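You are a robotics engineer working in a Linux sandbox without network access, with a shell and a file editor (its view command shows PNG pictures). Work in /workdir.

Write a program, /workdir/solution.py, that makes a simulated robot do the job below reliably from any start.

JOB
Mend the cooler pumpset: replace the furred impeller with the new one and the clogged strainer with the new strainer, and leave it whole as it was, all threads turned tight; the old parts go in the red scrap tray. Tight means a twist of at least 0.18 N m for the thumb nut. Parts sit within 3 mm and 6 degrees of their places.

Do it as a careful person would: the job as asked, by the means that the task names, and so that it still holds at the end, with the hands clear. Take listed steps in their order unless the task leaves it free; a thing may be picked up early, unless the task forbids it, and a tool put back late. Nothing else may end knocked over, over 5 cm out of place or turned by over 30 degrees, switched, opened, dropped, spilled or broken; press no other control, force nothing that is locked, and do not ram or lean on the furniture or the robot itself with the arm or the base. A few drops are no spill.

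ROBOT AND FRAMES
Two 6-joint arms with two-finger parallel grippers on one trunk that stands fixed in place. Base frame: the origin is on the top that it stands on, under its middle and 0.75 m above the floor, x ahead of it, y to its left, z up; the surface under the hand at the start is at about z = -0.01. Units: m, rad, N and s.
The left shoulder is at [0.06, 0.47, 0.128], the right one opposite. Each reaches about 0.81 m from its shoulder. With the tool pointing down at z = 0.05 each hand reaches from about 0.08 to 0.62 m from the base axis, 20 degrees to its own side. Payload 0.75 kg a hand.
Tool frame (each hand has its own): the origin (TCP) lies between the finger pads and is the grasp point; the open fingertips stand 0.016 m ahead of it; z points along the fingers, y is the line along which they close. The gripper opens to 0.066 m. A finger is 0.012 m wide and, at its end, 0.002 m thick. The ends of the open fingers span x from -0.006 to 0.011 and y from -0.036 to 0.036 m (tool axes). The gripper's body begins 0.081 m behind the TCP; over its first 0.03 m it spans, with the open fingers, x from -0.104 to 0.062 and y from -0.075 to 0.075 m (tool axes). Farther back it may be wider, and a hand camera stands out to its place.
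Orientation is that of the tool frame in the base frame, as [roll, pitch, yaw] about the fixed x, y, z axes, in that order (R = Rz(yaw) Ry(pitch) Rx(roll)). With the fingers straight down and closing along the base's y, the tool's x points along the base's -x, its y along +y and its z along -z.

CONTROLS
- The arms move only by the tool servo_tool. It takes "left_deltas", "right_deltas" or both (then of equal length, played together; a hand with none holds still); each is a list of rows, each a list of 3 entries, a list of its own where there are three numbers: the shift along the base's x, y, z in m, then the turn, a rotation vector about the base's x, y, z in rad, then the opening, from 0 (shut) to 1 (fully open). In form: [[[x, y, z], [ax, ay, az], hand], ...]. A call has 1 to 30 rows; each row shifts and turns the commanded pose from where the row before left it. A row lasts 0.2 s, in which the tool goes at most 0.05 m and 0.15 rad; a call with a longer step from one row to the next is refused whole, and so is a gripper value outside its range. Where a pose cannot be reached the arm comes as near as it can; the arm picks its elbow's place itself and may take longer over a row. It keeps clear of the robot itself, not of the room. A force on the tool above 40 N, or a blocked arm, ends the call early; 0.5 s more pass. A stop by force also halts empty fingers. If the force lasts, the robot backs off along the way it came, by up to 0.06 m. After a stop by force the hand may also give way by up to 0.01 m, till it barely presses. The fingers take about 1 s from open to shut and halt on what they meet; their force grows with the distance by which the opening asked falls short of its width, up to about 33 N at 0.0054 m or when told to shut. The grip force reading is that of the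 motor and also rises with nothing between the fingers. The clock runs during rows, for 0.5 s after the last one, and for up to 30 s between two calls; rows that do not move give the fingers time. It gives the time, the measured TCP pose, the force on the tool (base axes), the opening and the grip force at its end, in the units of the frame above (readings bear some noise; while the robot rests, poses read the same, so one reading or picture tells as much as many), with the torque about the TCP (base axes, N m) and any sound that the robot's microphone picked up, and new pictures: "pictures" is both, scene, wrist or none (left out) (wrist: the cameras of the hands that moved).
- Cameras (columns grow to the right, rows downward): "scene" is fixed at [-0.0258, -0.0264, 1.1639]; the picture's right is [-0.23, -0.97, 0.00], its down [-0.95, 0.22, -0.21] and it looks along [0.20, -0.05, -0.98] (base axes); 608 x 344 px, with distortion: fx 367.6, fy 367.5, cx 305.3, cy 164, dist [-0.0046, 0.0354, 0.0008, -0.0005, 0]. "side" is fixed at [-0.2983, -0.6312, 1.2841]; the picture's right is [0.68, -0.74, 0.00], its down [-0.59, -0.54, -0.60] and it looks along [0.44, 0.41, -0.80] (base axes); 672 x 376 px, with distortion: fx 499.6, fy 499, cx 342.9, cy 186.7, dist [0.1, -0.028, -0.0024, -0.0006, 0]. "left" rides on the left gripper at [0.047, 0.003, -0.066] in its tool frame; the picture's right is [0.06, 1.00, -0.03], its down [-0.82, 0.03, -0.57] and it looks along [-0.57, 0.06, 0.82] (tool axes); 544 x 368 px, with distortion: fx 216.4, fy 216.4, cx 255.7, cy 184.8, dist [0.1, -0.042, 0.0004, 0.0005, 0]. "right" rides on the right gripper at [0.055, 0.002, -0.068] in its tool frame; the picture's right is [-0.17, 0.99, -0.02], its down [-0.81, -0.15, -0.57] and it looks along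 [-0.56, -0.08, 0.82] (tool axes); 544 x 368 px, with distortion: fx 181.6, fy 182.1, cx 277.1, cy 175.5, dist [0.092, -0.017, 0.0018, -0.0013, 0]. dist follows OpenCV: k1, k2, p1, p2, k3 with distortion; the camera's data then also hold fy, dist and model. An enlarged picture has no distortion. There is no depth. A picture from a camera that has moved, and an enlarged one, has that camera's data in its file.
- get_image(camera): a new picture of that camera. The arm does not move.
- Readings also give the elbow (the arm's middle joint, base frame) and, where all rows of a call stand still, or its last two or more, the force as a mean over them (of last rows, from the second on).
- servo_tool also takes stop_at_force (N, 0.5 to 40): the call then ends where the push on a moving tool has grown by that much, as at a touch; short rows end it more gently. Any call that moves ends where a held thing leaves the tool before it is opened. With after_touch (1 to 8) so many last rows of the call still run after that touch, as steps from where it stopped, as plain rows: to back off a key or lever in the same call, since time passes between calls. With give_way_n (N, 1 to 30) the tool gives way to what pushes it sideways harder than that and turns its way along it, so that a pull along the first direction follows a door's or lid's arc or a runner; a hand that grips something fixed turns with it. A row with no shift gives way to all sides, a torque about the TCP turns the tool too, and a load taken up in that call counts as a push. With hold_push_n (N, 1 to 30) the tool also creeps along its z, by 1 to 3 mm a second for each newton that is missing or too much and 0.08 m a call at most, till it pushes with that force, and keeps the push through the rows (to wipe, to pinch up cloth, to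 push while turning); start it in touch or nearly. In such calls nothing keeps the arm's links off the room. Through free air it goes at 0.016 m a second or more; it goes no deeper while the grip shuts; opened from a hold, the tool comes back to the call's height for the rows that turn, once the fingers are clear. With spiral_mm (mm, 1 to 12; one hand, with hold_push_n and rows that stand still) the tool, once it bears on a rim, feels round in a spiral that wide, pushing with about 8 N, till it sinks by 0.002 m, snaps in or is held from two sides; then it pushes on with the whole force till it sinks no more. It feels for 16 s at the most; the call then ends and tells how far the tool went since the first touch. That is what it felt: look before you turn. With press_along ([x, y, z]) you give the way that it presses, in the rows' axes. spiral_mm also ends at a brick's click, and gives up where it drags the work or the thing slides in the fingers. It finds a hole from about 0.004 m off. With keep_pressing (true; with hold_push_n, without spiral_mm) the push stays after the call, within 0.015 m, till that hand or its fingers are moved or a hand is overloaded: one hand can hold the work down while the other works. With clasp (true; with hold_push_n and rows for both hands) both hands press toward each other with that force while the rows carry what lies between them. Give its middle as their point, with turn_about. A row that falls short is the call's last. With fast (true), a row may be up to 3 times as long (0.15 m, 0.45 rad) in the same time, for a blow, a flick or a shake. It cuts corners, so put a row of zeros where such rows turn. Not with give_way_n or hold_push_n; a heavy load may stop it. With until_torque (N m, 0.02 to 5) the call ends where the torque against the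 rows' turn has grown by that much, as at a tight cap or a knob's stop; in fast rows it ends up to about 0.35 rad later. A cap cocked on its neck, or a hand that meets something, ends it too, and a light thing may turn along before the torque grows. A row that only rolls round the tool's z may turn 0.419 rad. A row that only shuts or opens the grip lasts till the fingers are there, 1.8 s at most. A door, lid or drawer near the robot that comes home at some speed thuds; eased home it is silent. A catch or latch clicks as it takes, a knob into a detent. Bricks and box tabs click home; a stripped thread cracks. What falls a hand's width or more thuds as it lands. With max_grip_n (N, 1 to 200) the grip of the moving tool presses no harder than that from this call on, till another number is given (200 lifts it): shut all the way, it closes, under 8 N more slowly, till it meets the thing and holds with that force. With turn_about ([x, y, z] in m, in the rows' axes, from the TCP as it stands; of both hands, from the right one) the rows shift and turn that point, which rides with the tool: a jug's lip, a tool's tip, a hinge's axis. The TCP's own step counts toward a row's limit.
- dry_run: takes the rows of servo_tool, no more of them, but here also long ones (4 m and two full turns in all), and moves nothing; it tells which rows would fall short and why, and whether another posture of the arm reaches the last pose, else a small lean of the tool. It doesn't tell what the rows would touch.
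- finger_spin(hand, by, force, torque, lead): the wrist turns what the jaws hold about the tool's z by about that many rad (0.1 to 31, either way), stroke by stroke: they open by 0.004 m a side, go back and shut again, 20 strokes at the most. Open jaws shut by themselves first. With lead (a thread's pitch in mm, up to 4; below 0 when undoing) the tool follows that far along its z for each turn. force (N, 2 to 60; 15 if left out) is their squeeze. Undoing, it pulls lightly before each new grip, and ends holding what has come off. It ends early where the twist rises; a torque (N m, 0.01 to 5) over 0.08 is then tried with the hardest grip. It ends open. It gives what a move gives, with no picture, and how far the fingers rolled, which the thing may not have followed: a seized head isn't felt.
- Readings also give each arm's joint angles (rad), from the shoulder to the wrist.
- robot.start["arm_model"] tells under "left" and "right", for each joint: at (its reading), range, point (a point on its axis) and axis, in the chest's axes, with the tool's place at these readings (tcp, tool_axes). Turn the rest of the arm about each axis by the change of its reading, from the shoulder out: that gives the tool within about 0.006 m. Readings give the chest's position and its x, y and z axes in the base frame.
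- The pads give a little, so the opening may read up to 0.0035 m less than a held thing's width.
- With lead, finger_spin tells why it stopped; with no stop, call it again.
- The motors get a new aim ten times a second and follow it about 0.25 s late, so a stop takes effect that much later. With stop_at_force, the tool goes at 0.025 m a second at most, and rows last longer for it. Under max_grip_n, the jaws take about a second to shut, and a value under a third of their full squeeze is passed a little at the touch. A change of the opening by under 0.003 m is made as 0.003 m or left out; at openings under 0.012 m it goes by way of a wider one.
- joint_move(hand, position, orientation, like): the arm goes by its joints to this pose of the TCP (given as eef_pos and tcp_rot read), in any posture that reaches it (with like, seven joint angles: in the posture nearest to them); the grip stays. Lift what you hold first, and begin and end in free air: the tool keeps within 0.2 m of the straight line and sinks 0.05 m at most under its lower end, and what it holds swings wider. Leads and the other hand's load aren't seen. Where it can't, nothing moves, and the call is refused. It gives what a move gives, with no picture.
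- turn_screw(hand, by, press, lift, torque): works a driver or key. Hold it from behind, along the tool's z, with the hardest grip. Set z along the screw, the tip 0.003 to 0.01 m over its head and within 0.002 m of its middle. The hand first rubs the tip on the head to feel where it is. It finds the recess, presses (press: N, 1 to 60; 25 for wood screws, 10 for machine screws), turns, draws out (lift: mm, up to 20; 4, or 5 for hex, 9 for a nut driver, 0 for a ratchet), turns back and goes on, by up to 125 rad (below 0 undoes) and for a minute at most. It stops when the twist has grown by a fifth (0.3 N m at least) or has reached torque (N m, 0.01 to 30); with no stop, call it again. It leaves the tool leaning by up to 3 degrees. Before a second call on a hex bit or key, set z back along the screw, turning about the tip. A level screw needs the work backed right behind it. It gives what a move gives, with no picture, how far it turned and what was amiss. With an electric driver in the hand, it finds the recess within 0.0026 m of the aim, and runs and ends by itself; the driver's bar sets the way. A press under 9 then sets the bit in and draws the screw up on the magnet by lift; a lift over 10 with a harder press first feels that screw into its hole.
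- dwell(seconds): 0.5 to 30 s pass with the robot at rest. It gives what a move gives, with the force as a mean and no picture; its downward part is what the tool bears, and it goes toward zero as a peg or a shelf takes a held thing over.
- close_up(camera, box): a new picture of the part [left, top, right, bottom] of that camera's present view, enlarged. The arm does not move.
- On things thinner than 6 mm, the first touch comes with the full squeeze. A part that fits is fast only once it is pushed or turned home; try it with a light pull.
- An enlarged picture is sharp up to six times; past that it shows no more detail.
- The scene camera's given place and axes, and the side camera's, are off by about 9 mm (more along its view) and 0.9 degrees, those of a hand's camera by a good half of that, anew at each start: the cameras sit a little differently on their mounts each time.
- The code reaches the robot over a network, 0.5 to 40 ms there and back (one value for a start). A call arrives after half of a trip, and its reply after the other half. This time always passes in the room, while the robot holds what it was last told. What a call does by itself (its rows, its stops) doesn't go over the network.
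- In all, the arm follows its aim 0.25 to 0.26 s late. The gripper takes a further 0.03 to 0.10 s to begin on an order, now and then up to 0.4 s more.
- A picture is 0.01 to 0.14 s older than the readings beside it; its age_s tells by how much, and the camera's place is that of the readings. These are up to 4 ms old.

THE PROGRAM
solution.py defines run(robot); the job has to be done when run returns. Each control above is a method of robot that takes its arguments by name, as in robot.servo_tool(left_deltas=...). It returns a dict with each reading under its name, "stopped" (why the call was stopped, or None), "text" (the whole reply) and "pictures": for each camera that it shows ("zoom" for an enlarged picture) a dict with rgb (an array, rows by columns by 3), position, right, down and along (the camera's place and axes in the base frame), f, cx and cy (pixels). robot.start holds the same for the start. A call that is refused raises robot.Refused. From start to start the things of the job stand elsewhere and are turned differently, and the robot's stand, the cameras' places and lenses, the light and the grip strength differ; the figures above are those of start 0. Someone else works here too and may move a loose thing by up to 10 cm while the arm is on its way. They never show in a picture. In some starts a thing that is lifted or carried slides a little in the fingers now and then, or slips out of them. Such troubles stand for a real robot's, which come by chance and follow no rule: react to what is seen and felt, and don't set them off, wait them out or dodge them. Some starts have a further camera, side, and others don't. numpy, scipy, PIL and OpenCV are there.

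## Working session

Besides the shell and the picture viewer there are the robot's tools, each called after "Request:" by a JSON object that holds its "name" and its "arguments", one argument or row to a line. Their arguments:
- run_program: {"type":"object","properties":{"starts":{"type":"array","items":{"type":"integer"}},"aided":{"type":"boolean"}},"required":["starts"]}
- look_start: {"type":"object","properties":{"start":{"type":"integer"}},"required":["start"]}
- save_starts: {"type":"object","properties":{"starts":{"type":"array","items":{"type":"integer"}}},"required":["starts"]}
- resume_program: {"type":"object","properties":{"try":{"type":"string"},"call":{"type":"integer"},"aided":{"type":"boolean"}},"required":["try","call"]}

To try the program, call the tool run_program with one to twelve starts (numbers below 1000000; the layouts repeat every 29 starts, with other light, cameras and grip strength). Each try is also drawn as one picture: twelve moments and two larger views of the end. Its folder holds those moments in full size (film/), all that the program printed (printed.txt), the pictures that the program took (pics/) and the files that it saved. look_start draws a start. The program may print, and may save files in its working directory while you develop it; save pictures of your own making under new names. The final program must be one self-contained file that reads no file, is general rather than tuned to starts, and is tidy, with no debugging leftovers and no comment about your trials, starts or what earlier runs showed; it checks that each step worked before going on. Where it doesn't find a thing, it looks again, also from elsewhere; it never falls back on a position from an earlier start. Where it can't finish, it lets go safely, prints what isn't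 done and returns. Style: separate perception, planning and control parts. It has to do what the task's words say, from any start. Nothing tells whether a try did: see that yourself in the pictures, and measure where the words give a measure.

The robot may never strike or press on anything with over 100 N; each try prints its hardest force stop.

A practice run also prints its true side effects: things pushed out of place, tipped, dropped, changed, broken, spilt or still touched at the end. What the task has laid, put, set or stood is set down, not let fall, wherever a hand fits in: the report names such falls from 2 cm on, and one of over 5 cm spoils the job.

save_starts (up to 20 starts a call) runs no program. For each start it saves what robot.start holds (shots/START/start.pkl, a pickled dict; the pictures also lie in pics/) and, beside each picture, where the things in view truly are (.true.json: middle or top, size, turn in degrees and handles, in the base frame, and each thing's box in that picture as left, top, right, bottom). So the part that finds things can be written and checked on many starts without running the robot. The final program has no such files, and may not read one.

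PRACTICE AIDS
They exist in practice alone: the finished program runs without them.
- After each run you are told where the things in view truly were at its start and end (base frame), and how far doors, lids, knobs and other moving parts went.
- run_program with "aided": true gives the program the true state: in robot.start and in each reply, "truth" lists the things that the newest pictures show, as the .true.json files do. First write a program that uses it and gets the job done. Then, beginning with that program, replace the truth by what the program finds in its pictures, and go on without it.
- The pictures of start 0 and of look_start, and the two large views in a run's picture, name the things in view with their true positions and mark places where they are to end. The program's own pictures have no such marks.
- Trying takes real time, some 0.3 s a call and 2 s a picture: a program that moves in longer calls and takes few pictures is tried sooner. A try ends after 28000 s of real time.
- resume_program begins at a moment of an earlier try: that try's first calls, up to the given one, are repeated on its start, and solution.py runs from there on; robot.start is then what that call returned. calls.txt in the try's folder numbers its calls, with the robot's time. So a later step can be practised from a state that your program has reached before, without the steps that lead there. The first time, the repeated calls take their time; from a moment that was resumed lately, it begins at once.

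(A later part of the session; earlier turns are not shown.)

```bash
cd /workdir && ls && wc -l src/*.py && cat build.sh && cat src/h_job.py
```

```text
__pycache__
build.sh
dev
lc.sh
lg.sh
mont.py
mv.sh
old
pics
res.sh
runs
shots
solution.py
src
src_037
start0
summ.py
  105 src/a_geometry.py
   86 src/b_shape.py
  197 src/c_parts.py
  197 src/d_view.py
  302 src/e_table.py
  315 src/f_plan.py
  259 src/g_arm.py
  625 src/h_job.py
 2086 total
#!/bin/bash
cd /workdir; cat src/[a-z]_*.py > solution.py; for f in "$@"; do cat dev/$f.py >> solution.py; done; python3 -m py_compile solution.py
# ======================================================================================
# Control: what a hand does with a part
# ======================================================================================

END_OF_ROLL = 2.7
SNUG, FIRM, TIGHT = 0.17, 0.28, 0.36   # twists as the wrist reads them, friction included
SEATED = 1.8


class Worker:
    """One hand at work on the bench."""

    def __init__(self, hand, bench):
        self.hand, self.bench = hand, bench
        self.vantages = cycle([(0.06, 0.0), (0.10, 1.2), (0.10, -1.2)])   # heights and rolls for a first look

    # ---- moving about

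    def travel(self, target, without=None):
        hand = self.hand
        load = apply(hand.hold, hand.held.bounds) if hand.held else None
        obstacles = Obstacles(self.bench.heights(without or hand.held))
        hand.glide(*plan_route(hand.model, hand.tool, target, obstacles, load))

    def stand_back(self):
        if length(self.hand.error(self.hand.rest)[:3]) > 0.03:
            self.travel(self.hand.rest)

    def withdraw(self):
        """Get clear after a mishap; what is loose in the fingers stays in them."""
        hand = self.hand
        hand.relax()
        if hand.held is None or hand.held.mounted:
            hand.grip(hand.width + 0.008 * (hand.opening == 0))
        if hand.tool[2, 3] < hand.rest[2, 3] - 0.05:
            hand.glide(up(0.04) @ hand.tool, pace=0.008)

    def prepare(self):
        hand = self.hand
        hand.glide(up(max(0.0, 0.3 - hand.tool[2, 3])) @ hand.tool, hand.rest)
        hand.grip(0.04)
        for turn in (0.0, 0.8, -0.8, 1.6, -1.6, 2.4):
            hand.roll(turn)
            if hand.calibrate():
                return
        raise Trouble(f"the {hand.side} camera does not show its fingers")

    # ---- looking

    def watch_pump(self, part=None, frame=None, reach=0.0):
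        """Find the pump anew, and return the view, which also shows a part that is at this frame."""
        hand, stack = self.hand, self.bench.stack(part, self.hand.held)
        load = [(hand.held.shape, hand.tool @ hand.hold)] if hand.held not in (None, part) else []
        points = apply(hand.pump, corners(32, 60, 0, 25) * self.bench.scale * MM)
        view = hand.view(np.vstack([points, apply(frame, part.bounds)]) if part else points, reach / 2)
        view.obstacles = load + [(part.shape, frame)] if part else load
        fit = refine(view, stack, hand.pump, 5, spread=(0.005,) * 3 + (0.02,) * 3)
        if reach or fit.support < 0.5:
            fit = max(fit, find_near(view, stack, hand.pump, max(reach, 0.012)), key=Fit.score)
        if fit.score() < 0.45 and reach < 0.05:
            return self.watch_pump(part, frame, 0.05)
        if fit.score() < 0.35:
            raise Trouble("the pump is not where it should be")
        hand.pump = fit.frame
        view.obstacles = load + [(stack, hand.pump), (casing_shade(self.bench.scale), hand.pump)]
        return view

    def meet_pump(self):
        """Find the pump with this hand's camera."""
        hand, bench = self.hand, self.bench
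        hand.pump, (height, roll) = bench.pump, next(self.vantages)
        hand.grip(0.066)
        self.travel(viewpoint(hand.model, apply(hand.pump, [0, 0, 0.06 * bench.scale + height])) @ spin(roll))
        self.watch_pump(reach=0.07)
        hand.glide(viewpoint(hand.model, apply(hand.pump, [0, 0, 0.06 * bench.scale + 0.04])))
        self.watch_pump(reach=0.015)

    def gauge_scale(self):
        """The pump's true scale, from two views with the camera on opposite sides."""
        hand, eyes, rays = self.hand, [], []
        for roll in (-1.4, 1.4):
            hand.roll(roll)
            eyes.append(self.watch_pump(reach=0.012).camera[:3, 3])
            rays.append(hand.pump[:3, 3] - eyes[-1])
        base, spread = eyes[1] - eyes[0], rays[0] - rays[1]
        return self.bench.scale * np.clip(base @ spread / (spread @ spread), 0.96, 1.04)

    def watch_mounted(self, part, rises=(0.0,), reach=0.0):
        """Measure how high a part sits on the pump."""
        hand = self.hand
        view = self.watch_pump(part, hand.pump @ up(rises[-1] * part.unit) @ part.perch(), reach)
        spread = (0.001, 0.001, 0.005, 0.04, 0.04, 0.1)
        fit = max((refine(view, part.shape, hand.pump @ up(rise * part.unit) @ part.perch(), 6, spread=spread)
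                   for rise in rises), key=Fit.score)
        if fit.support < 0.4:
            hand.lost = part
            raise Trouble(f"the {part.name} is not seen on the pump")
        part.rise = offset(hand.pump @ part.seat(), fit.frame)[2] / part.unit
        return fit.frame

    def seek_on_pump(self, part):
        """See whether a part that has slipped from the fingers has come to rest on the pump."""
        hand, entry = self.hand, part.kind.entry
        part.mounted, part.askew = False, np.eye(4)
        if length(gap(hand.tool, hand.pump)[:2]) > 0.1:
            return
        hand.grip(0.066)
        turns, best = leans(range(-36, 37, 12), range(-20, 31, 10) if part.kind.symmetry else [0]), Fit(None)
        for roll in (0.0, 1.4, -1.4):
            self.travel(viewpoint(hand.model, apply(hand.pump @ part.seat(entry), [0, 0, 0.09])) @ spin(roll))
            view = self.watch_pump(part, hand.pump @ part.seat(entry / 2), 0.03)
            guesses = [hand.pump @ part.seat(rise) @ turn for rise in np.arange(0, entry + 6, 6) for turn in turns]
            fit = search(view, part.shape, guesses, 0.02, LEANING, 14)
            fit.frame = inverse(hand.pump @ part.seat()) @ fit.frame
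            best = max(best, fit, key=Fit.score) if fit.frame[2, 3] > -0.0025 else best
            if best.score() > 0.64:
                break
        if best.score() > 0.55:
            part.mounted, part.rise = True, best.frame[2, 3] / part.unit
            part.askew = up(-best.frame[2, 3]) @ best.frame

    def watch_held(self, view=None):
        """Measure how the part lies in the fingers."""
        hand, part = self.hand, self.hand.held
        frame = hand.tool @ hand.hold
        view = view or hand.view(apply(frame, part.bounds), 0.012)
        spread = (0.003, 0.003, 0.003, 0.04, 0.04, 0.04)
        fit = refine(view, part.shape, frame, 6, spread=spread)
        if fit.support < 0.55 or length(gap(frame, fit.frame)[:3]) > 0.002:
            guesses = [hand.tool @ up(depth * MM) @ pitch(tilt * DEG) @ hand.hold
                       for depth in (-4, 0, 4, 8) for tilt in range(-18, 19, 6)]
            fit = max(fit, search(view, part.shape, guesses, 0.008, spread), key=Fit.score)
        if fit.support < 0.35:
            raise Trouble(f"the {part.name} is not seen in the fingers")
        hand.hold = inverse(hand.tool) @ fit.frame

    def watch_over_pump(self, reach=0.0):
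        """Measure how high the held part is above its seat, and return the view."""
        hand, part = self.hand, self.hand.held
        view = self.watch_pump(part, hand.tool @ hand.hold, reach)
        self.watch_held(view)
        part.rise = offset(hand.pump @ part.seat(), hand.tool @ hand.hold)[2] / part.unit
        return view

    def cover_stays(self):
        """Whether the cover's white ears, not the casing's black lugs, show beside the turned strainer."""
        hand, strainer, cover = self.hand, self.hand.held, self.bench.parts["cover"]
        view = self.watch_pump(cover, hand.pump @ cover.seat())
        ring = np.array([apply(spin(turn * DEG), [6 * cover.unit, 0, 0]) for turn in range(0, 360, 10)])
        view.obstacles = []
        basket = view.whiteness(apply(hand.tool @ hand.hold @ up(STRAINER.height * cover.unit), ring))
        view.obstacles = [(strainer.shape, hand.tool @ hand.hold @ up(-depth * MM)) for depth in (0, 4)]
        ears = np.vstack([ring + cover.unit * np.array([0, y, 2.0]) for y in (-STUD_Y, -38, 38, STUD_Y)])
        return view.whiteness(apply(hand.pump, ears)) > 0.85 * basket

    def watch_loose(self, part, frame, reach):
        """Measure where a part rests on the table."""
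        view, to_map = self.hand.view(apply(frame, part.bounds), max(reach, 0.018)), self.hand.mapped(np.eye(4))
        view.obstacles = [(self.bench.stack(), inverse(to_map) @ self.bench.pump)]
        ground, tilt = part.resting(to_map @ frame)
        ground = inverse(to_map) @ ground
        prior = frame if tilt else pose(frame[:3, 3], ground[:3, :3])
        fit = refine(view, part.shape, frame, 6, prior, LYING if tilt % 180 else UPRIGHT)
        if fit.support < 0.6:
            grounds = [up(height * MM) @ ground for height in (-9, 0, 9)]
            fit = max(fit, find_resting(view, part, grounds, reach), key=Fit.score)
        if 0.4 < fit.support < 0.6:
            guesses = [frame @ turn for turn in leans((-8, 0, 8), (-6, 0, 6))]
            fit = max(fit, search(view, part.shape, guesses, reach, LEANING), key=Fit.score)
        if fit.score() < 0.4:
            raise Trouble(f"the {part.name} is not where it was")
        part.frame = to_map @ fit.frame
        return fit.frame

    # ---- taking

    def open_for(self, part, grasp=DOWN):
        self.hand.grip(part.girth(grasp) + (0.009 if part.kind is NUT and part.mounted else 0.014))

    def close_on(self, part, frame, force=200):
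        hand = self.hand
        hand.relax()
        hand.grip(0, force)
        if abs(hand.width + 0.001 - part.girth(inverse(frame) @ hand.tool)) > 0.004:
            raise Trouble(f"the fingers missed the {part.name}")
        hand.held, hand.hold = part, inverse(hand.tool) @ frame

    def approach(self, part, grasp):
        """Bring the open fingers to just above a loose part, and return where it is."""
        hand = self.hand
        frame = hand.expect(part.frame)
        self.open_for(part, grasp)
        self.travel(up(0.065) @ frame @ grasp, part)
        seen = self.watch_loose(part, frame, 0.03)
        if length(gap(frame, seen)[:3]) > 0.03 or length(gap(frame, seen)[3:]) > 0.3:
            raise Trouble(f"the {part.name} has been moved")
        hand.settle(up(0.026) @ seen @ grasp, tolerance(1.5, 3, 1.5, 2), tries=3)
        return self.watch_loose(part, seen, 0.008)

    def push(self, part, grasp, place):
        hand, way = self.hand, place.frame[:3, 3] - part.frame[:3, 3]
        seen = self.approach(part, grasp)
        hand.grip(0)
        hand.settle(seen @ grasp, tolerance(2, 1.5, 2, 3))
        end = pose(way @ hand.mapped(np.eye(4))[:3, :3]) @ seen @ grasp
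        hand.glide(end, up(0.03) @ end, pace=0.004)

    def pick_up(self, part, grasp):
        hand, seen = self.hand, self.approach(part, grasp)
        hand.settle(seen @ grasp, tolerance(1, 1.2, 1, 2))
        self.close_on(part, seen)
        hand.glide(up(0.02) @ hand.tool, pace=0.01)
        part.frame = None
        self.watch_held()

    def go_over(self, part, grasp):
        """Bring the open fingers to just above a part on the pump."""
        hand = self.hand
        self.open_for(part)
        self.travel(up(0.045) @ hand.pump @ part.perch() @ grasp, part)
        self.watch_mounted(part, (3.0, 0.0), 0.015)
        hand.settle(up(0.025) @ hand.pump @ part.perch() @ grasp, tolerance(1.5, 3, 1.5, 2), tries=3)
        frame = self.watch_mounted(part)
        hand.settle(up(0.023) @ frame @ grasp, tolerance(1.8, 6, 2, 3), tries=3)
        return frame

    def take_off(self, part, grasp):
        hand = self.hand
        frame = self.go_over(part, grasp)
        hand.settle(frame @ grasp, tolerance(0.9, 1.2, 1, 2))
        self.close_on(part, frame)
        if part.kind is STRAINER and not part.is_askew():
            self.part_from_cover(part)
        self.draw_off(part)

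    def pull_up(self, way):
        hand = self.hand
        way = hand.feed(up(way) @ hand.tool, 0.005, step=0.003, push=8.0)
        for _ in range(4):
            way = hand.heave(way) if way > 0.002 else way
            if way < 0.002:
                return
            hand.relax()
        raise Trouble(f"the {hand.held.name} does not come off")

    def part_from_cover(self, strainer):
        """Twist the strainer as soon as it is above the studs, while they still hold a cover that clings to it."""
        hand = self.hand
        seat = strainer.seat() @ spin(np.pi * ((hand.tool @ hand.hold)[:3, 1] @ hand.pump[:3, 1] < 0))
        self.pull_up(max(7 - strainer.rise, 0.1) * strainer.unit)
        for _ in range(30):
            hand.feed(up(0.0008) @ hand.tool, 0.005, step=0.0005)
            if hand.twist(hand.tool @ hand.hold, np.copysign(0.6, -hand.angles[5])):
                if self.cover_stays():
                    return
                hand.glide(up(0.012) @ hand.tool, pace=0.005)
                self.thread_on(strainer, seat, COVER.entry)
                hand.feed(up(-0.004) @ hand.tool, 0.003)
        raise Trouble(f"the {strainer.name} does not part from the cover")

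    def draw_off(self, part):
        hand = self.hand
        self.pull_up(max(part.kind.entry - part.rise, 0) * part.unit + 0.004)
        part.mounted, part.askew = False, np.eye(4)
        hand.glide(up(0.012) @ hand.tool, pace=0.01)
        self.watch_held()

    # ---- putting down

    def let_go(self):
        hand = self.hand
        hand.relax()
        self.open_for(hand.held, inverse(hand.hold))
        hand.glide(up(0.032) @ hand.tool, pace=0.008)

    def set_down(self, place):
        hand, part, tray = self.hand, self.hand.held, self.bench.tray
        frame = place.frame
        if place.where == "tray":
            local = inverse(tray.frame) @ frame
            for height in (0.11, 0.07, 0.07, 0.07):
                self.travel(up(height) @ hand.expect(tray.frame @ local) @ inverse(hand.hold))
                if tray.follow(TopView(hand.overview(), TRAY_RIM)) < 0.012 and height < 0.1:
                    break
            frame = tray.frame @ local
        self.travel(up(0.04) @ hand.expect(frame) @ inverse(hand.hold))
        self.watch_held()
        goal = hand.expect(frame) @ inverse(hand.hold)
        hand.glide(up(0.03) @ goal, up(0.016) @ goal, pace=0.01)
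        if hand.feed(up(-0.016) @ goal, 0.005, push=4.0) < 0.001:
            raise Trouble(f"nothing bears the {part.name}")
        frame = hand.tool @ hand.hold
        part.frame = hand.mapped(frame)
        self.let_go()
        self.watch_loose(part, frame, 0.012)

    def fit_on(self, place):
        part = self.hand.held
        self.thread_on(part, inverse(self.bench.pump) @ place.frame, part.kind.entry)
        self.press_home(part)

    def thread_on(self, part, seat, entry):
        """Start the held part on its shaft or studs."""
        hand = self.hand

        def above(height, aside=(0, 0)):
            return hand.pump @ pose([*aside, entry * part.unit + height]) @ seat @ inverse(hand.hold)

        def watch_depth():
            self.watch_over_pump()
            return (entry - part.rise) * part.unit

        self.travel(above(0.028))
        self.watch_over_pump(0.015)
        limits = tolerance(0.6, 2.0, 1.2, 0.6 if part.kind.ears else 2.5)
        for attempt in range(14):
            aside = 0.0003 * np.sqrt(max(attempt - 2, 0)) * np.array([np.cos(2.4 * attempt), np.sin(2.4 * attempt)])
            hand.glide(above(0.009), pace=0.008)
            self.watch_over_pump()
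            hand.settle(above(0.004, aside), limits, hand.hold[:3, 3])
            self.watch_over_pump()
            hand.feed(above(-0.005, aside), 0.0035, hand.hold[:3, 3], steer=True, push=8.0)
            depth = watch_depth()
            if part.kind is IMPELLER and 0.001 < depth < 0.004:
                hand.heave(-0.006, most=26.0)
                depth = watch_depth()
            part.mounted = depth > (0.004 if part.kind is IMPELLER else 0.003)
            if part.mounted:
                return
            hand.relax()
            self.pull_up(0.006 + max(depth, 0))
            self.watch_over_pump()
        raise Trouble(f"the {part.name} does not go on")

    def press_home(self, part):
        """Push a part down its shaft or studs as far as it goes, and let go of it."""
        hand = self.hand
        hand.feed(up(-0.024) @ hand.tool, 0.005, push=6.0)
        self.watch_over_pump()
        for count, push in enumerate(part.kind.pushes):
            if part.rise > SEATED - 0.4 or (part.kind is IMPELLER and not count):
                hand.heave(-part.rise * part.unit - 0.012, most=push)
                hand.relax()
                self.watch_over_pump()
        rise = part.rise
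        self.let_go()
        self.watch_mounted(part, (-rise, 0.0))
        if 0 < part.rise - rise < 2.5:
            part.rise = rise

    # ---- threads

    def nut_grasp(self, nut, roll):
        """The grasp of a nut on the pump with the wrist at this angle."""
        grasp = grasp_of(nut, 0.0)
        return grasp @ spin(roll - self.hand.model.solve(self.hand.pump @ nut.perch() @ grasp)[5])

    def grip_nut(self, nut, roll, force):
        hand = self.hand
        self.open_for(nut)
        hand.roll(roll)
        frame = hand.pump @ nut.perch()
        hand.settle(frame @ self.nut_grasp(nut, roll), tolerance(0.8, 2, 1, 9), tries=4)
        self.close_on(nut, frame, force)

    def unscrew(self, nut):
        hand = self.hand
        self.go_over(nut, self.nut_grasp(nut, END_OF_ROLL))
        for _ in range(16):
            self.grip_nut(nut, END_OF_ROLL, 200 if nut.rise < 0.6 else 16)
            start = hand.tool[2, 3]
            hand.roll(-END_OF_ROLL)
            nut.rise += 0.8 * THREAD_PITCH
            if nut.rise > 0.7 * THREAD_LENGTH:
                hand.feed(up(0.009) @ hand.tool, 0.005, step=0.003, push=8.0)
                if hand.tool[2, 3] > start + 0.004:
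                    self.watch_over_pump()
                    if nut.rise > THREAD_LENGTH + 2.5:
                        hand.grip(0)
                        return self.draw_off(nut)
                hand.relax()
            self.watch_mounted(nut)
        raise Trouble(f"the {nut.name} does not come off its thread")

    def screw_down(self, nut):
        """Turn a nut down; says whether it came tight on its seat."""
        hand, tight = self.hand, False
        self.go_over(nut, self.nut_grasp(nut, -END_OF_ROLL))
        for _ in range(14):
            starting = nut.rise > 0.7 * THREAD_LENGTH
            self.grip_nut(nut, -END_OF_ROLL, 12 if starting else 200)
            if starting:
                hand.feed(up(-0.008) @ hand.tool, 0.0015, step=0.001)
            tight = self.wind(2 * END_OF_ROLL if nut.rise > 3.0 else 0.3)
            nut.rise -= 0.5 * THREAD_PITCH
            self.watch_mounted(nut)
            if tight:
                break
        self.let_go()
        return tight and nut.rise < SEATED + 0.7

    def wind(self, stride):
        """Turn the held nut by one stroke, feeling its twist after each stride; says whether it is tight."""
        hand, firm = self.hand, 0
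        while hand.command[5] < END_OF_ROLL - 0.1:
            aim = hand.angles[5] + hand.wound[5] + (0.06 if hand.effort[5] > SNUG else stride)
            if hand.roll(min(aim, END_OF_ROLL), rest=2):
                return False
            firm += hand.effort[5] > FIRM
            if firm > (1 if hand.effort[5] > TIGHT else 6):
                return True
        return False


# ======================================================================================
# The job
# ======================================================================================

class Job:
    def __init__(self, robot):
        self.setbacks = (Trouble, robot.Refused)
        self.bench = Bench(robot)
        self.hands = [Hand(robot, "left"), Hand(robot, "right")]
        self.workers = {hand: Worker(hand, self.bench) for hand in self.hands}

    def steps(self):
        return [("look over the bench", self.look_over),
                ("take off the right nut", self.remove_nut, "right nut"),
                ("take off the left nut", self.remove_nut, "left nut"),
                ("scrap the clogged strainer", self.scrap, "clogged strainer"),
                ("take off the cover", self.move, "cover", "table"),
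                ("scrap the furred impeller", self.scrap, "clogged strainer", "furred impeller"),
                ("fit the new impeller", self.move, "new impeller", "pump"),
                ("put the cover back", self.move, "cover", "pump"),
                ("fit the new strainer", self.move, "new strainer", "pump"),
                ("put the right nut on", self.move, "right nut", "pump"),
                ("turn the right nut tight", self.fasten_nut, "right nut"),
                ("put the left nut on", self.move, "left nut", "pump"),
                ("turn the left nut tight", self.fasten_nut, "left nut"),
                ("see that the old parts lie in the tray", self.scrap, "clogged strainer", "furred impeller")]

    def survey(self):
        for worker in self.workers.values():
            worker.stand_back()
        self.bench.survey()

    def nearest_hand(self, frame):
        return min(self.hands, key=lambda hand: length(hand.model.wrist(hand.expect(frame) @ DOWN)))

    def find(self, name, spot):
        """Look for a thing from above and, failing that, with the hands' cameras."""
        if spot(self.bench.scene):
            return
        for hand in reversed(self.hands):
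            found = False
            for tool in lookouts(hand, Obstacles(self.bench.heights())):
                self.workers[hand].travel(tool)
                found = spot(hand)
                if found:
                    break
            self.survey()
            if found or spot(self.bench.scene):
                return
        raise Trouble(f"the {name} is nowhere to be seen")

    def look_over(self):
        bench = self.bench
        for worker in self.workers.values():
            worker.prepare()
        bench.survey()
        self.find("pump", bench.spot_pump)
        first = self.nearest_hand(bench.pump)
        for hand in sorted(self.hands, key=lambda hand: hand is not first):
            worker = self.workers[hand]
            worker.meet_pump()
            if hand is first:
                bench.scale = worker.gauge_scale()
                bench.parts = pumpset(bench.scale)
                worker.watch_pump(reach=0.012)
            worker.stand_back()
        shift = pose((np.mean([hand.pump[:3, 3] for hand in self.hands], axis=0) - bench.pump[:3, 3]) * [1, 1, 0])
        bench.scene.correction, bench.pump = shift @ bench.scene.correction, shift @ bench.pump
        bench.pump[2, 3] = TABLE + RIM_HEIGHT * MM * bench.scale
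        for hand in self.hands:
            hand.register(hand.pump, bench.pump)
        bench.survey()
        self.find("scrap tray", bench.spot_tray)
        for part in bench.parts.values():
            if not part.mounted:
                self.find(part.name, lambda eye: bench.spot_part(eye, part))

    def places(self, part, where, hands):
        bench = self.bench
        if where == "pump":
            count = 1 if part.kind is COVER else part.kind.symmetry or 12
            return turned([Place(bench.pump @ part.seat(), "pump")], count)
        if where == "tray":
            others = [disc for other in bench.parts.values() if other is not part and bench.in_tray(other)
                      for disc in other.discs(inverse(bench.tray.frame) @ other.frame)]
            places = tray_places(bench.tray, part, others)
            return [place._replace(frame=place.frame @ part.posture(tilt), cost=place.cost + tilt / 30)
                    for tilt in part.kind.tilts for place in places]
        return turned(self.parking(part, hands))

    def parking(self, part, hands):
        bench = self.bench
        free = bench.seen & (bench.heights() == 0) & (distance_from(bench.pump[:3, 3]) > 0.11)
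        return parking_places(free, part, (bench.pump @ part.seat())[:3, 3], hands)

    def park(self, hand):
        """Put what a hand holds on the table, upright if its grasp allows."""
        part = hand.held
        targets = [Place(frame @ part.posture(tilt), where, cost + tilt)
                   for frame, where, cost in self.places(part, "table", [hand]) for tilt in part.kind.tilts]
        carry = plan_delivery(hand, part, inverse(hand.hold), targets, Obstacles(self.bench.heights(part)))
        if not carry.hand:
            raise Trouble(f"no place for the {part.name} is within reach")
        self.workers[hand].set_down(carry.target)

    def remove_nut(self, name):
        nut = self.bench.parts[name]
        if nut.is_askew():
            self.move(name, "table")
        elif nut.mounted:
            self.survey()
            hand = self.nearest_hand(self.bench.pump @ nut.seat())
            self.workers[hand].unscrew(nut)
            self.park(hand)

    def fasten_nut(self, name):
        nut = self.bench.parts[name]
        self.move(name, "pump")
        hand = self.nearest_hand(self.bench.pump @ nut.seat())
        for other in self.hands:
            if other is not hand:
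                self.workers[other].stand_back()
        if not self.workers[hand].screw_down(nut):
            self.remove_nut(name)
            raise Trouble(f"the {name} did not run down its thread")

    def place_of(self, part):
        return Place(self.bench.pump @ part.perch(), "pump") if part.mounted else Place(part.frame, "table")

    def plan(self, part, where, toll):
        bench, (left, right), source = self.bench, self.hands, self.place_of(part)
        targets = self.places(part, where, [self.nearest_hand(source.frame)])
        stops = [stop for hands in ([left, right], [left], [right]) for stop in self.parking(part, hands)]
        obstacles = Obstacles(bench.heights(part))
        carry = plan_relay(self.hands, part, source, targets, stops, obstacles, toll)
        if not carry.hand and not part.mounted:
            carry = plan_push(self.hands, part, bench.pump, obstacles)
        if not carry.hand:
            raise Trouble(f"the {part.name} is out of reach")
        return carry

    def carry_out(self, part, carry):
        """Each pose counts among the hand's mishaps until it has worked."""
        worker, mishaps = self.workers[carry.hand], carry.hand.mishaps
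        mishaps.append(self.place_of(part).frame @ carry.grasp)
        if carry.pushed:
            worker.push(part, carry.grasp, carry.target)
        else:
            (worker.take_off if part.mounted else worker.pick_up)(part, carry.grasp)
            mishaps[-1] = carry.target.frame @ carry.grasp
            (worker.fit_on if carry.target.where == "pump" else worker.set_down)(carry.target)
        mishaps.pop()

    def is_at(self, part, where):
        if where == "pump":
            return part.mounted and not part.is_askew() and (part.kind is NUT or part.rise < SEATED)
        return not part.mounted and (where == "table" or self.bench.in_tray(part))

    def move(self, name, where):
        part = self.bench.parts[name]
        for toll in (10, 15, 30, 100, 100, 100):
            if where != "tray" and self.is_at(part, where):
                return
            self.survey()
            if not part.mounted:
                self.find(name, lambda eye: self.bench.spot_part(eye, part))
            if self.is_at(part, where):
                return
            self.carry_out(part, self.plan(part, where, toll))
        raise Trouble(f"the {name} can't be brought to the {where}")

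    def scrap(self, *names):
        for name in names:
            self.move(name, "tray")

    def recover(self):
        """Empty the hands and stand back."""
        for hand, worker in self.workers.items():
            worker.withdraw()
            if hand.lost:
                worker.seek_on_pump(hand.lost)
                hand.lost = None
            if hand.held:
                self.park(hand)
            worker.stand_back()

    def attempt(self, text, action, *arguments):
        """Do a step, trying again after a mishap; says whether it got done."""
        for hand in self.hands:
            hand.mishaps.clear()
        for _ in range(6):
            try:
                action(*arguments)
                return True
            except self.setbacks as trouble:
                print(f"Trying to {text}: {trouble}.")
            for _ in range(3):
                try:
                    self.recover()
                    break
                except self.setbacks as trouble:
                    print(f"Trying to get clear: {trouble}.")
        return False


def run(robot):
    job = Job(robot)
    steps = job.steps()
    while steps and job.attempt(*steps[0]):
        steps.pop(0)
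    print("Not done: " + "; ".join(step[0] for step in steps) + "." if steps else "The pumpset is mended.")
```

```bash
cd /workdir && cat src/g_arm.py src/c_parts.py
```

```text
# ======================================================================================
# Control: one arm with its hand and camera
# ======================================================================================

class Arm:
    """Moves a soft arm, whose joints stand still until their command has taken up a slack."""

    JITTER = np.array([0.0006, 0.002, 0.0012, 0.001, 0.0012, 0.002])
    IDLE_TORQUE = np.array([0, 0.6, 0.4, 0, 0, 0])
    GIVE = np.array([0.005, 0.0076, 0.004, 0.022, 0.011, 0.07])   # rad per N m

    def __init__(self, robot, side):
        self.robot, self.side = robot, side
        self.model = Kinematics(robot.start, side)
        self.opening = 1.0
        self.held = self.lost = None
        self._read(robot.start)
        self.command = self.model.solve(up(0.005) @ pose(self.tool[:3, 3], self.tool[:3, :3].round()))
        self.wound = np.zeros(6)   # how much of its slack each joint has taken up
        self.doubt = 0.0           # in the commanded turn, which a stop resets

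    def _read(self, reply):
        turn = Rotation.from_euler("xyz", reply[self.side + "_tcp_rot"]).as_matrix()
        self.tool = pose(reply[self.side + "_eef_pos"], turn)
        self.angles = self.model.solve(self.tool)
        reach = length(self.model.wrist(self.tool)[:2])
        self.slack = np.array([0.0025, 0.005 + 0.033 * reach, 0.0065, 0.002, 0.003, 0.0045])
        self.width = reply[self.side + "_gripper_width"]
        self.force = np.array(reply[self.side + "_force"])
        wrench = np.r_[self.force, reply[self.side + "_moment"]]
        self.effort = self.IDLE_TORQUE - wrench @ self.model.jacobian(self.angles, (0, 0, -self.model.hand))

    def _sag(self, angles):
        """What the command has to add to the angles to bear the arm's weight."""
        reach = length(self.model.wrist(self.model.forward(angles))[:2])
        return np.array([0, 0.004 - 0.058 * reach, -0.006, 0, 0, 0])

    def _reckon(self, shift_share, turn_share):
        """Draw the reckoned command toward the one that the readings point to."""
        reckoned = self.model.forward(self.command)
        way = gap(reckoned, self.model.forward(self.angles + self.wound + self._sag(self.angles)))
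        self.command = self.model.solve(nudged(reckoned, way * np.repeat([shift_share, turn_share], 3)))

    def _rows(self, commands, turn_pace):
        rows = []
        for before, after in zip(commands, commands[1:]):
            way = gap(self.model.forward(before), self.model.forward(after))
            turn = max(length(way[3:]), abs(after[5] - before[5]))
            count = 1 + int(max(length(way[:3]) / 0.046, turn / turn_pace))
            poses = [self.model.forward(angles) for angles in np.linspace(before, after, count + 1)]
            rows += [gap(a, b) for a, b in zip(poses, poses[1:])]
        return rows

    def send(self, aims, rest=1, free=True, turn_pace=0.14, **options):
        """Lead the joints through these aims (angles plus slack); says whether the arm was stopped."""
        drift = self.command - self.angles - self.wound - self._sag(self.angles)
        commands = [self.command] + [aim + self._sag(aim) + drift * np.exp(-4 * length((aim - self.angles)[:3]) ** 2)
                                     for aim in aims]
        last_aim = aims[-1] if aims else self.angles + self.wound
        rows = [[row[:3].tolist(), row[3:].tolist(), self.opening]
                for row in self._rows(commands, turn_pace) + [np.zeros(6)] * rest]
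        stopped = False
        while rows and not stopped:
            reply = self.robot.servo_tool(**{self.side + "_deltas": rows[:30]}, **options)
            stopped, rows = bool(reply["stopped"]) or "out of reach" in reply["text"], rows[30:]
            self._read(reply)
        self.command, self.wound, felt = commands[-1], last_aim - self.angles, self.effort * self.GIVE
        if stopped:
            self.wound, self.doubt = felt, 1.0
            self._reckon(1.0, 1.0)
        elif free and (np.abs(felt / self.slack)[1:3] > 2.4).any():
            stopped = True
        elif free:
            self.wound, self.doubt = np.clip(felt, -self.slack, self.slack), self.doubt / (1 + self.doubt)
            self._reckon(max(self.doubt, 0.08), self.doubt)
        if self.held and self.width < 0.004:
            self.lost, self.held = self.held, None
            raise Trouble(f"the {self.lost.name} slipped from the fingers")
        return stopped

    def roll(self, angle, pace=0.4, **options):
        """Turn the wrist alone to this angle."""
        aim = np.r_[self.angles[:5] + self.wound[:5] * bool(self.held), angle]
        first = np.r_[aim[:5], self.angles[5] + self.wound[5]]
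        return self.send([aim] if self.held else [first, aim], free=not self.held, turn_pace=pace, **options)

    def glide(self, *targets, pace=0.03):
        """Go straight from pose to pose, at so many metres a row."""
        angles, wound, start, aims = self.angles, self.wound, self.tool, []
        for target in targets:
            way, roll = gap(start, target), abs(self.model.solve(target)[5] - angles[5])
            count = 1 + int(max(length(way[:3]) / pace, length(way[3:]) / 0.11, roll / 0.125))
            for start in self.model.between(start, target, np.arange(1, count + 1) / count):
                following = self.model.solve(start)
                angles, wound = following, np.clip(wound + 4 * (following - angles), -self.slack, self.slack)
                aims.append(angles + wound)
        if self.send(aims) and length(self.error(targets[-1])[:3]) > 0.006:
            raise Trouble(f"the {self.side} arm was stopped on its way")

    def error(self, target, point=(0, 0, 0)):
        return gap(self.tool @ pose(point), target @ pose(point))

    def inch(self, target, limits, point):
        """One small step toward a pose, by those joints that gain more than their jitter costs."""
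        error = self.error(target, point) / limits
        slopes = self.model.jacobian(self.angles, point) / limits[:, None]
        best, best_cost = None, np.inf
        for choice in range(1, 64):
            used = (choice >> np.arange(6)) & 1 == 1
            step = np.zeros(6)
            normal = slopes[:, used].T @ slopes[:, used] + np.eye(used.sum()) / 0.1 ** 2
            step[used] = np.linalg.solve(normal, slopes[:, used].T @ error)
            wound = np.where(used, np.sign(step) * self.slack, self.wound)
            jitter = used * (self.JITTER + 0.08 * np.abs(wound - self.wound))
            cost = ((slopes @ step - error) ** 2).sum() + ((slopes * jitter) ** 2).sum()
            if cost < best_cost:
                best, best_cost = step * min(1, 0.04 / max(np.abs(step).max(), 1e-9)) + wound, cost
        if self.send([self.angles + best]):
            raise Trouble(f"the {self.side} hand met something")

    def settle(self, target, limits, point=(0, 0, 0), tries=6):
        """Bring the read pose within limits of the target, at a point that rides on the tool."""
        target = self.model.eased(target)
        way = gap(self.tool, target)
        if length(way[:3]) > 0.008 or length(way[3:]) > 0.04:
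            self.glide(target, pace=0.015)
        for _ in range(tries):
            if np.abs(self.error(target, point) / limits).max() < 1:
                break
            self.inch(target, limits, point)

    def feed(self, goal, lag, point=(0, 0, 0), step=0.002, steer=False, push=30.0):
        """Step up or down to a pose till the tool is there, trails by lag or pushes too hard.

        Returns the way that is left."""
        error = self.error(goal, point)
        sign = np.sign(error[2])
        left = ahead = abs(error[2])
        trim, most, free_force = np.zeros(6), tolerance(4, 0, 1.5, 1.5), None
        while left > step / 3 and left - ahead < lag:
            ahead -= step
            target = nudged(up(-sign * ahead) @ goal @ pose(point), trim) @ pose(np.negative(point))
            angles = self.model.solve(self.model.eased(target))
            rates = np.linalg.lstsq(self.model.jacobian(angles), sign * np.eye(6)[2], rcond=1e-3)[0]
            stopped = self.send([angles + np.clip(0.02 * rates, -self.slack, self.slack)], free=False)
            error = self.error(goal, point)
            left = sign * error[2]
            trim = np.clip(trim + 0.5 * steer * error, -most, most)
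            free_force = self.force[2] if free_force is None or left - ahead < 0.0008 else free_force
            if stopped or (left - ahead > 0.0018 and sign * (free_force - self.force[2]) > push):
                break
        return left

    def heave(self, way, most=35.0):
        """Go up or down against a tight fit, easing off any sideways force. Returns the way that is left."""
        start, sign, done, push = self.tool, np.sign(way), 0.0, 0.0
        for _ in range(24):
            share = np.clip((most + 3 - push) / 24, 0.25, 1)
            slopes = self.model.jacobian(self.angles, (0, 0, -self.model.hand))[:3]
            wound = np.clip(self.wound, -self.slack, self.slack)
            wound[1:3] = (self.wound + self.GIVE * (np.r_[0.7 * self.force[:2], 2 * share * sign] @ slopes))[1:3]
            target = self.model.eased(up(sign * (done + 0.002 * share)) @ start)
            stopped = self.send([self.model.solve(target) + wound], rest=2, free=False)
            done, push = sign * (self.tool[2, 3] - start[2, 3]), -sign * self.force[2]
            if stopped or done > abs(way) - 0.0007 or push > most:
                break
        return abs(way) - done

    def twist(self, frame, angle):
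        """Turn about a frame's z, and back again if that takes force; says whether it went freely."""
        start, wound = self.tool, np.clip(self.wound, -self.slack, self.slack) * [0, 0.8, 0.8, 0, 1, 0]
        for share in (0.1, 0.2, 0.3, 0.5, 1):
            target = self.model.eased(frame @ spin(share * angle) @ inverse(frame) @ start)
            if self.send([self.model.solve(target) + wound], rest=2, free=False) or abs(self.effort[5]) > 0.35:
                self.send([self.model.solve(start) + wound], free=False)
                return False
        return True

    def relax(self):
        """Take the strain off the joints where they stand."""
        self.send([self.angles], free=False)

    def grip(self, width, force=200):
        self.opening = float(np.clip(width / 0.066, 0, 1))
        self.held = self.held if width == 0 else None
        self.send([], rest=3, free=False, max_grip_n=force)


class Hand(Arm):
    """An arm with its camera. What it sees lies a little shifted and tilted against the table's map."""

    def __init__(self, robot, side):
        super().__init__(robot, side)
        self.picture = robot.start["pictures"][side]
        self.mount = inverse(self.tool) @ camera_pose(self.picture)
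        self.rest = pose([0.29, 0.52 * np.sign(self.model.shoulder[1]), 0.28]) @ DOWN
        self.shift, self.droop = np.zeros(3), np.eye(3)
        self.pump = None   # the pump's frame as this hand sees it
        self.hold = None   # the held part's frame in the tool's
        self.mishaps = []  # poses at which taking or putting down has failed

    def _swing(self, place):
        return rot([0, 0, np.arctan2(*(place - self.model.shoulder)[1::-1])])

    def register(self, seen, mapped):
        """Learn shift and tilt from one frame that is known both ways."""
        swing = self._swing(seen[:3, 3])
        self.shift, self.droop = seen[:3, 3] - mapped[:3, 3], swing.T @ seen[:3, :3] @ mapped[:3, :3].T @ swing

    def _tilt(self, place):
        return self._swing(place) @ self.droop @ self._swing(place).T

    def expect(self, frame):
        """A frame of the map as this hand will see it from close by."""
        return pose(frame[:3, 3] + self.shift, self._tilt(frame[:3, 3]) @ frame[:3, :3])

    def mapped(self, frame):
        """A frame that this hand sees now, in the map."""
        place = self.tool[:3, 3]
        return pose(place - self.shift, self._tilt(place).T) @ pose(-place) @ frame

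    def _masked(self, view):
        for side in (-1, 1):
            outline = view.project(apply(self.tool, finger_points(side, self.width, FINGER_OUTLINE) * MM))
            cv2.fillPoly(view.free, [outline.round().astype(np.int32)], 0)
            cv2.polylines(view.free, [outline.round().astype(np.int32)], True, 0, 9)
        return view

    def _close_up(self, points, margin):
        camera = self.tool @ self.mount
        reply = self.robot.close_up(camera=self.side, box=zoom_box(self.picture, camera, points, margin))
        return View(reply["pictures"]["zoom"], camera)

    def view(self, points, margin):
        return self._masked(self._close_up(points, margin))

    def map_view(self, points, margin=0.0):
        """A view in the map's frame."""
        to_map = self.mapped(np.eye(4))
        view = self.view(apply(inverse(to_map), points), margin)
        view.camera = to_map @ view.camera
        if self.held:
            view.obstacles = [(self.held.shape, to_map @ self.tool @ self.hold)]
        return view

    def overview(self):
        return [self.map_view([self.mapped(self.tool)[:3, 3]], 1.0)]

    def calibrate(self):
        """Find where the camera sits from the outline of the fingers; says whether that worked."""
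        shape = finger_shape(self.width)
        view = self._close_up(apply(self.tool, shape.samples[:, :3] * MM), 0.004)
        guesses = [pose(view.camera[:3, 2] * depth * MM) @ self.tool for depth in range(-12, 13, 3)]
        fit = search(view, shape, guesses, 0.016, (0.005,) * 6, keep=14)
        if fit.support > 0.65:
            self.mount = inverse(fit.frame) @ view.camera
        return fit.support > 0.65


# Measures in mm of a pumpset whose studs stand 100 mm apart. The pump's frame lies on the
# shaft, level with the casing's rim, with y through the studs; a part's lies in its underside.
STUD_Y = 50.0
STUD_TOP = 19.8
SHAFT_TOP = 2.6
RIM_HEIGHT = 127.5
FOOT_HEIGHT = 12.2
STRAINER_BORE = 23.0
THREAD_PITCH = 0.95
THREAD_LENGTH = 6.0


def add_body(shape):
    shape.cylinder(31.6, -16.5, 0, edges="top wall", bore=25.8)
    shape.cylinder(31.6, -20.8, -16.5, edges="foot wall")
    shape.cylinder(3.95, -16.5, 1.1, edges="top")
    for y in (-STUD_Y, STUD_Y):
        shape.box(9.15, 14.6, -6.8, 0, y=np.sign(y) * 44.6)
        shape.cylinder(2.9, 0, 18.0, y, edges="foot wall")
        shape.cylinder(1.85, 18.0, STUD_TOP, y, edges="top")
    fine, shape.step = shape.step, 3.0
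    shape.cylinder(13.8, -55, -20.8, edges="wall")
    shape.cylinder(32.0, -60, -55, edges="")
    shape.cylinder(35.0, -95.2, -60, edges="foot wall")
    shape.cylinder(45.2, -115.3, -95.2)
    shape.box(57.9, 81.9, -RIM_HEIGHT, -115.3)
    shape.step = fine


def add_plate(shape, low, high):
    shape.cylinder(31.7, low, high)
    shape.box(7.65, STUD_Y, low, high)
    for y in (-STUD_Y, STUD_Y):
        shape.cylinder(10.1, low, high, y)
        shape.ring(3.4, high, y, side=1)


def add_cover(shape, y, z):
    add_plate(shape, z, z + 4.3)
    shape.cylinder(16.35, z + 4.3, z + 17.7, y, bore=12.25)


def add_strainer(shape, y, z):
    add_plate(shape, z, z + 3.6)
    shape.ring(STRAINER_BORE, z, y)
    shape.cylinder(26.0, z + 3.6, z + 32.9, y, edges="top wall")


def add_nut(shape, y, z):
    shape.cylinder(7.0, z, z + 33.0, y, edges="foot wall")
    shape.cylinder(12.2, z + 33.0, z + 46.3, y)
    shape.ring(3.8, z, y)


def add_impeller(shape, y, z):
    shape.cylinder(23.15, z, z + 2.5, y, edges="top foot")
    shape.ring(4.8, z, y)
    shape.cylinder(8.2, z + 2.5, z + 13.0, y, edges="")
    shape.cylinder(8.2, z + 13.0, z + 29.4, y, edges="top wall", bore=4.0)
    for vane in range(6):
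        for side in (-1.0, 1.0):
            ends = [[side - 3.5, 9, 13.0], [side - 3.0, 22, 13.0]]
            shape.line(*apply(pose([0, y, z]) @ spin((60 * vane + 2) * DEG), ends))


class Kind(NamedTuple):
    build: Callable
    symmetry: int         # how often it repeats in a turn; 0 if it is round
    radius: float         # of its body
    ears: bool
    height: float
    grip: float           # diameter of the cylinder that the fingers take
    shoulder: float       # height that the fingertips stay above
    seat: float           # height of its underside on the pump
    entry: float          # how far above its seat it meets its studs or its shaft
    pushes: tuple         # in newtons, that are tried in turn to seat it
    tilts: tuple = (0,)   # in degrees, with which it may rest on the table
    topples: tuple = ()   # tilts with which a tipped one may be put down, each with the tilt that it then takes


NUT = Kind(add_nut, 0, 12.2, False, 46.3, 24.4, 25.5, 7.75, 12.05, (), (0, 81, 180), ((81, 81), (135, 81)))
STRAINER = Kind(add_strainer, 2, 31.7, True, 32.9, 52.0, 10.0, 4.25, 15.55, (15, 24), (0, 180))
COVER = Kind(add_cover, 2, 31.7, True, 17.7, 32.7, 3.8, 0.0, 19.8, (15, 24))
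IMPELLER = Kind(add_impeller, 6, 23.2, False, 29.4, 16.4, 12.5, -16.4, 19.0, (31, 36, 38), (0, 126), ((54, 0),))

# Colours as weights for brightness, red less green and green less blue, against the table.
BLUE = (0.0, -1.0, -1.0)
ORANGE = (0.0, 1.0, 0.3)
YELLOWISH = (0.0, 0.3, 1.0)
WHITE = (1.0, 0.0, 0.0)


class Part:
    """One part of the pumpset, and where it is."""

    def __init__(self, name, kind, colour, scale, y=0.0, mounted=True):
        self.name, self.kind, self.colour, self.y = name, kind, colour, y
        self.unit = scale * MM
        self.shape = Shape(scale)
        self.shape.step = 1.6 if kind.ears else 1.0
        kind.build(self.shape, 0.0, 0.0)
        self.extent = self.unit * (STUD_Y + 10.1 if kind.ears else kind.radius)
        self.bounds = corners(kind.radius * self.unit, self.extent, 0, kind.height * self.unit)
        self.mounted = mounted
        self.rise = 0.0          # above its seat, while it is on the pump
        self.askew = np.eye(4)   # against that place, if it has fallen onto the pump
        self.frame = None        # where it was last seen, while it is loose

    def seat(self, rise=0.0):
        """Its place in the pump's frame."""
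        return pose(self.unit * np.array([0, self.y, self.kind.seat + rise]))

    def perch(self):
        """Where it now sits in the pump's frame."""
        return self.seat(self.rise) @ self.askew if self.is_askew() else self.seat(self.rise)

    def is_askew(self):
        point = np.array([0, STUD_Y * MM * self.kind.ears, 0.04])
        return length(apply(self.askew, point) - point) > 0.003

    def middle(self, frame):
        return apply(frame, [0, 0, self.kind.height * self.unit / 2])

    def girth(self, grasp):
        """Its width between the fingers; an upturned strainer is taken by its wall."""
        upturned = self.kind is STRAINER and grasp[2, 2] > 0
        return self.unit * (STRAINER.radius - STRAINER_BORE if upturned else self.kind.grip)

    def outline(self, frame):
        return apply(frame, self.shape.samples[:, :3] * self.unit)

    def lowest(self, frame):
        return self.outline(frame)[:, 2].min()

    def posture(self, tilt):
        """Its frame when it rests, tilted by so many degrees, with its middle over the origin."""
        frame = pitch(tilt * DEG) @ up(-self.kind.height * self.unit / 2)
        return up(-self.lowest(frame)) @ frame

    def resting(self, frame):
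        """The upright frame under its middle, and the tilt with which it rests."""
        tilt = min(self.kind.tilts, key=lambda tilt: abs(tilt * DEG - tilt_of(frame)))
        heading = np.arctan2(frame[1, 2], frame[0, 2]) if tilt % 180 else yaw_of(frame @ pitch(-tilt * DEG))
        return pose([*self.middle(frame)[:2], self.lowest(frame)]) @ spin(heading), tilt

    def discs(self, frame):
        """Middles and radii of the discs that make up its footprint."""
        discs = [(0, 0, self.kind.radius), (0, self.kind.height, self.kind.grip / 2)]
        discs += [(y, 0, 10.1) for y in (-50, -38, 38, 50) if self.kind.ears]
        return [(apply(frame, [0, y * self.unit, z * self.unit]), radius * self.unit) for y, z, radius in discs]


def pump_shape(scale, parts):
    shape = Shape(scale)
    add_body(shape)
    for part in parts:
        part.kind.build(shape, part.y, part.kind.seat + part.rise)
    return shape


def casing_shade(scale):
    """The dark gap inside the casing's wall, in which an impeller's rim can't be made out."""
    shape = Shape(scale)
    shape.cylinder(31.6, -20, 0, edges="", bore=21.5)
    return shape


def pumpset(scale):
    parts = [Part("furred impeller", IMPELLER, YELLOWISH, scale),
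             Part("cover", COVER, WHITE, scale),
             Part("clogged strainer", STRAINER, YELLOWISH, scale),
             Part("right nut", NUT, YELLOWISH, scale, y=-STUD_Y),
             Part("left nut", NUT, YELLOWISH, scale, y=STUD_Y),
             Part("new impeller", IMPELLER, ORANGE, scale, mounted=False),
             Part("new strainer", STRAINER, BLUE, scale, mounted=False)]
    return {part.name: part for part in parts}


def finger_points(side, width, points):
    """Points given from a finger's inner face (mm), in the tool's frame (mm)."""
    return (np.array(points, float) + [0, width / MM / 2, 0]) * [1, side, 1]


def finger_shape(width):
    shape = Shape()
    shape.step = 0.7
    for side in (-1, 1):
        for ends in ([(8.6, 0, 16), (-1.3, -0.1, 15.9)], [(-1.3, -0.1, 15.9), (-18.1, 4.65, -30)],
                     [(8.6, 1.45, 16), (15.65, 17.5, -20)]):
            shape.line(*finger_points(side, width, ends))
    return shape


FINGER_OUTLINE = [(8.6, 0, 16), (8.6, 1.5, 16), (16.6, 19.8, -25), (19, 80, -24), (-25, 80, -48),
                  (-25, 6.5, -48), (-1.3, 0, 16)]
```

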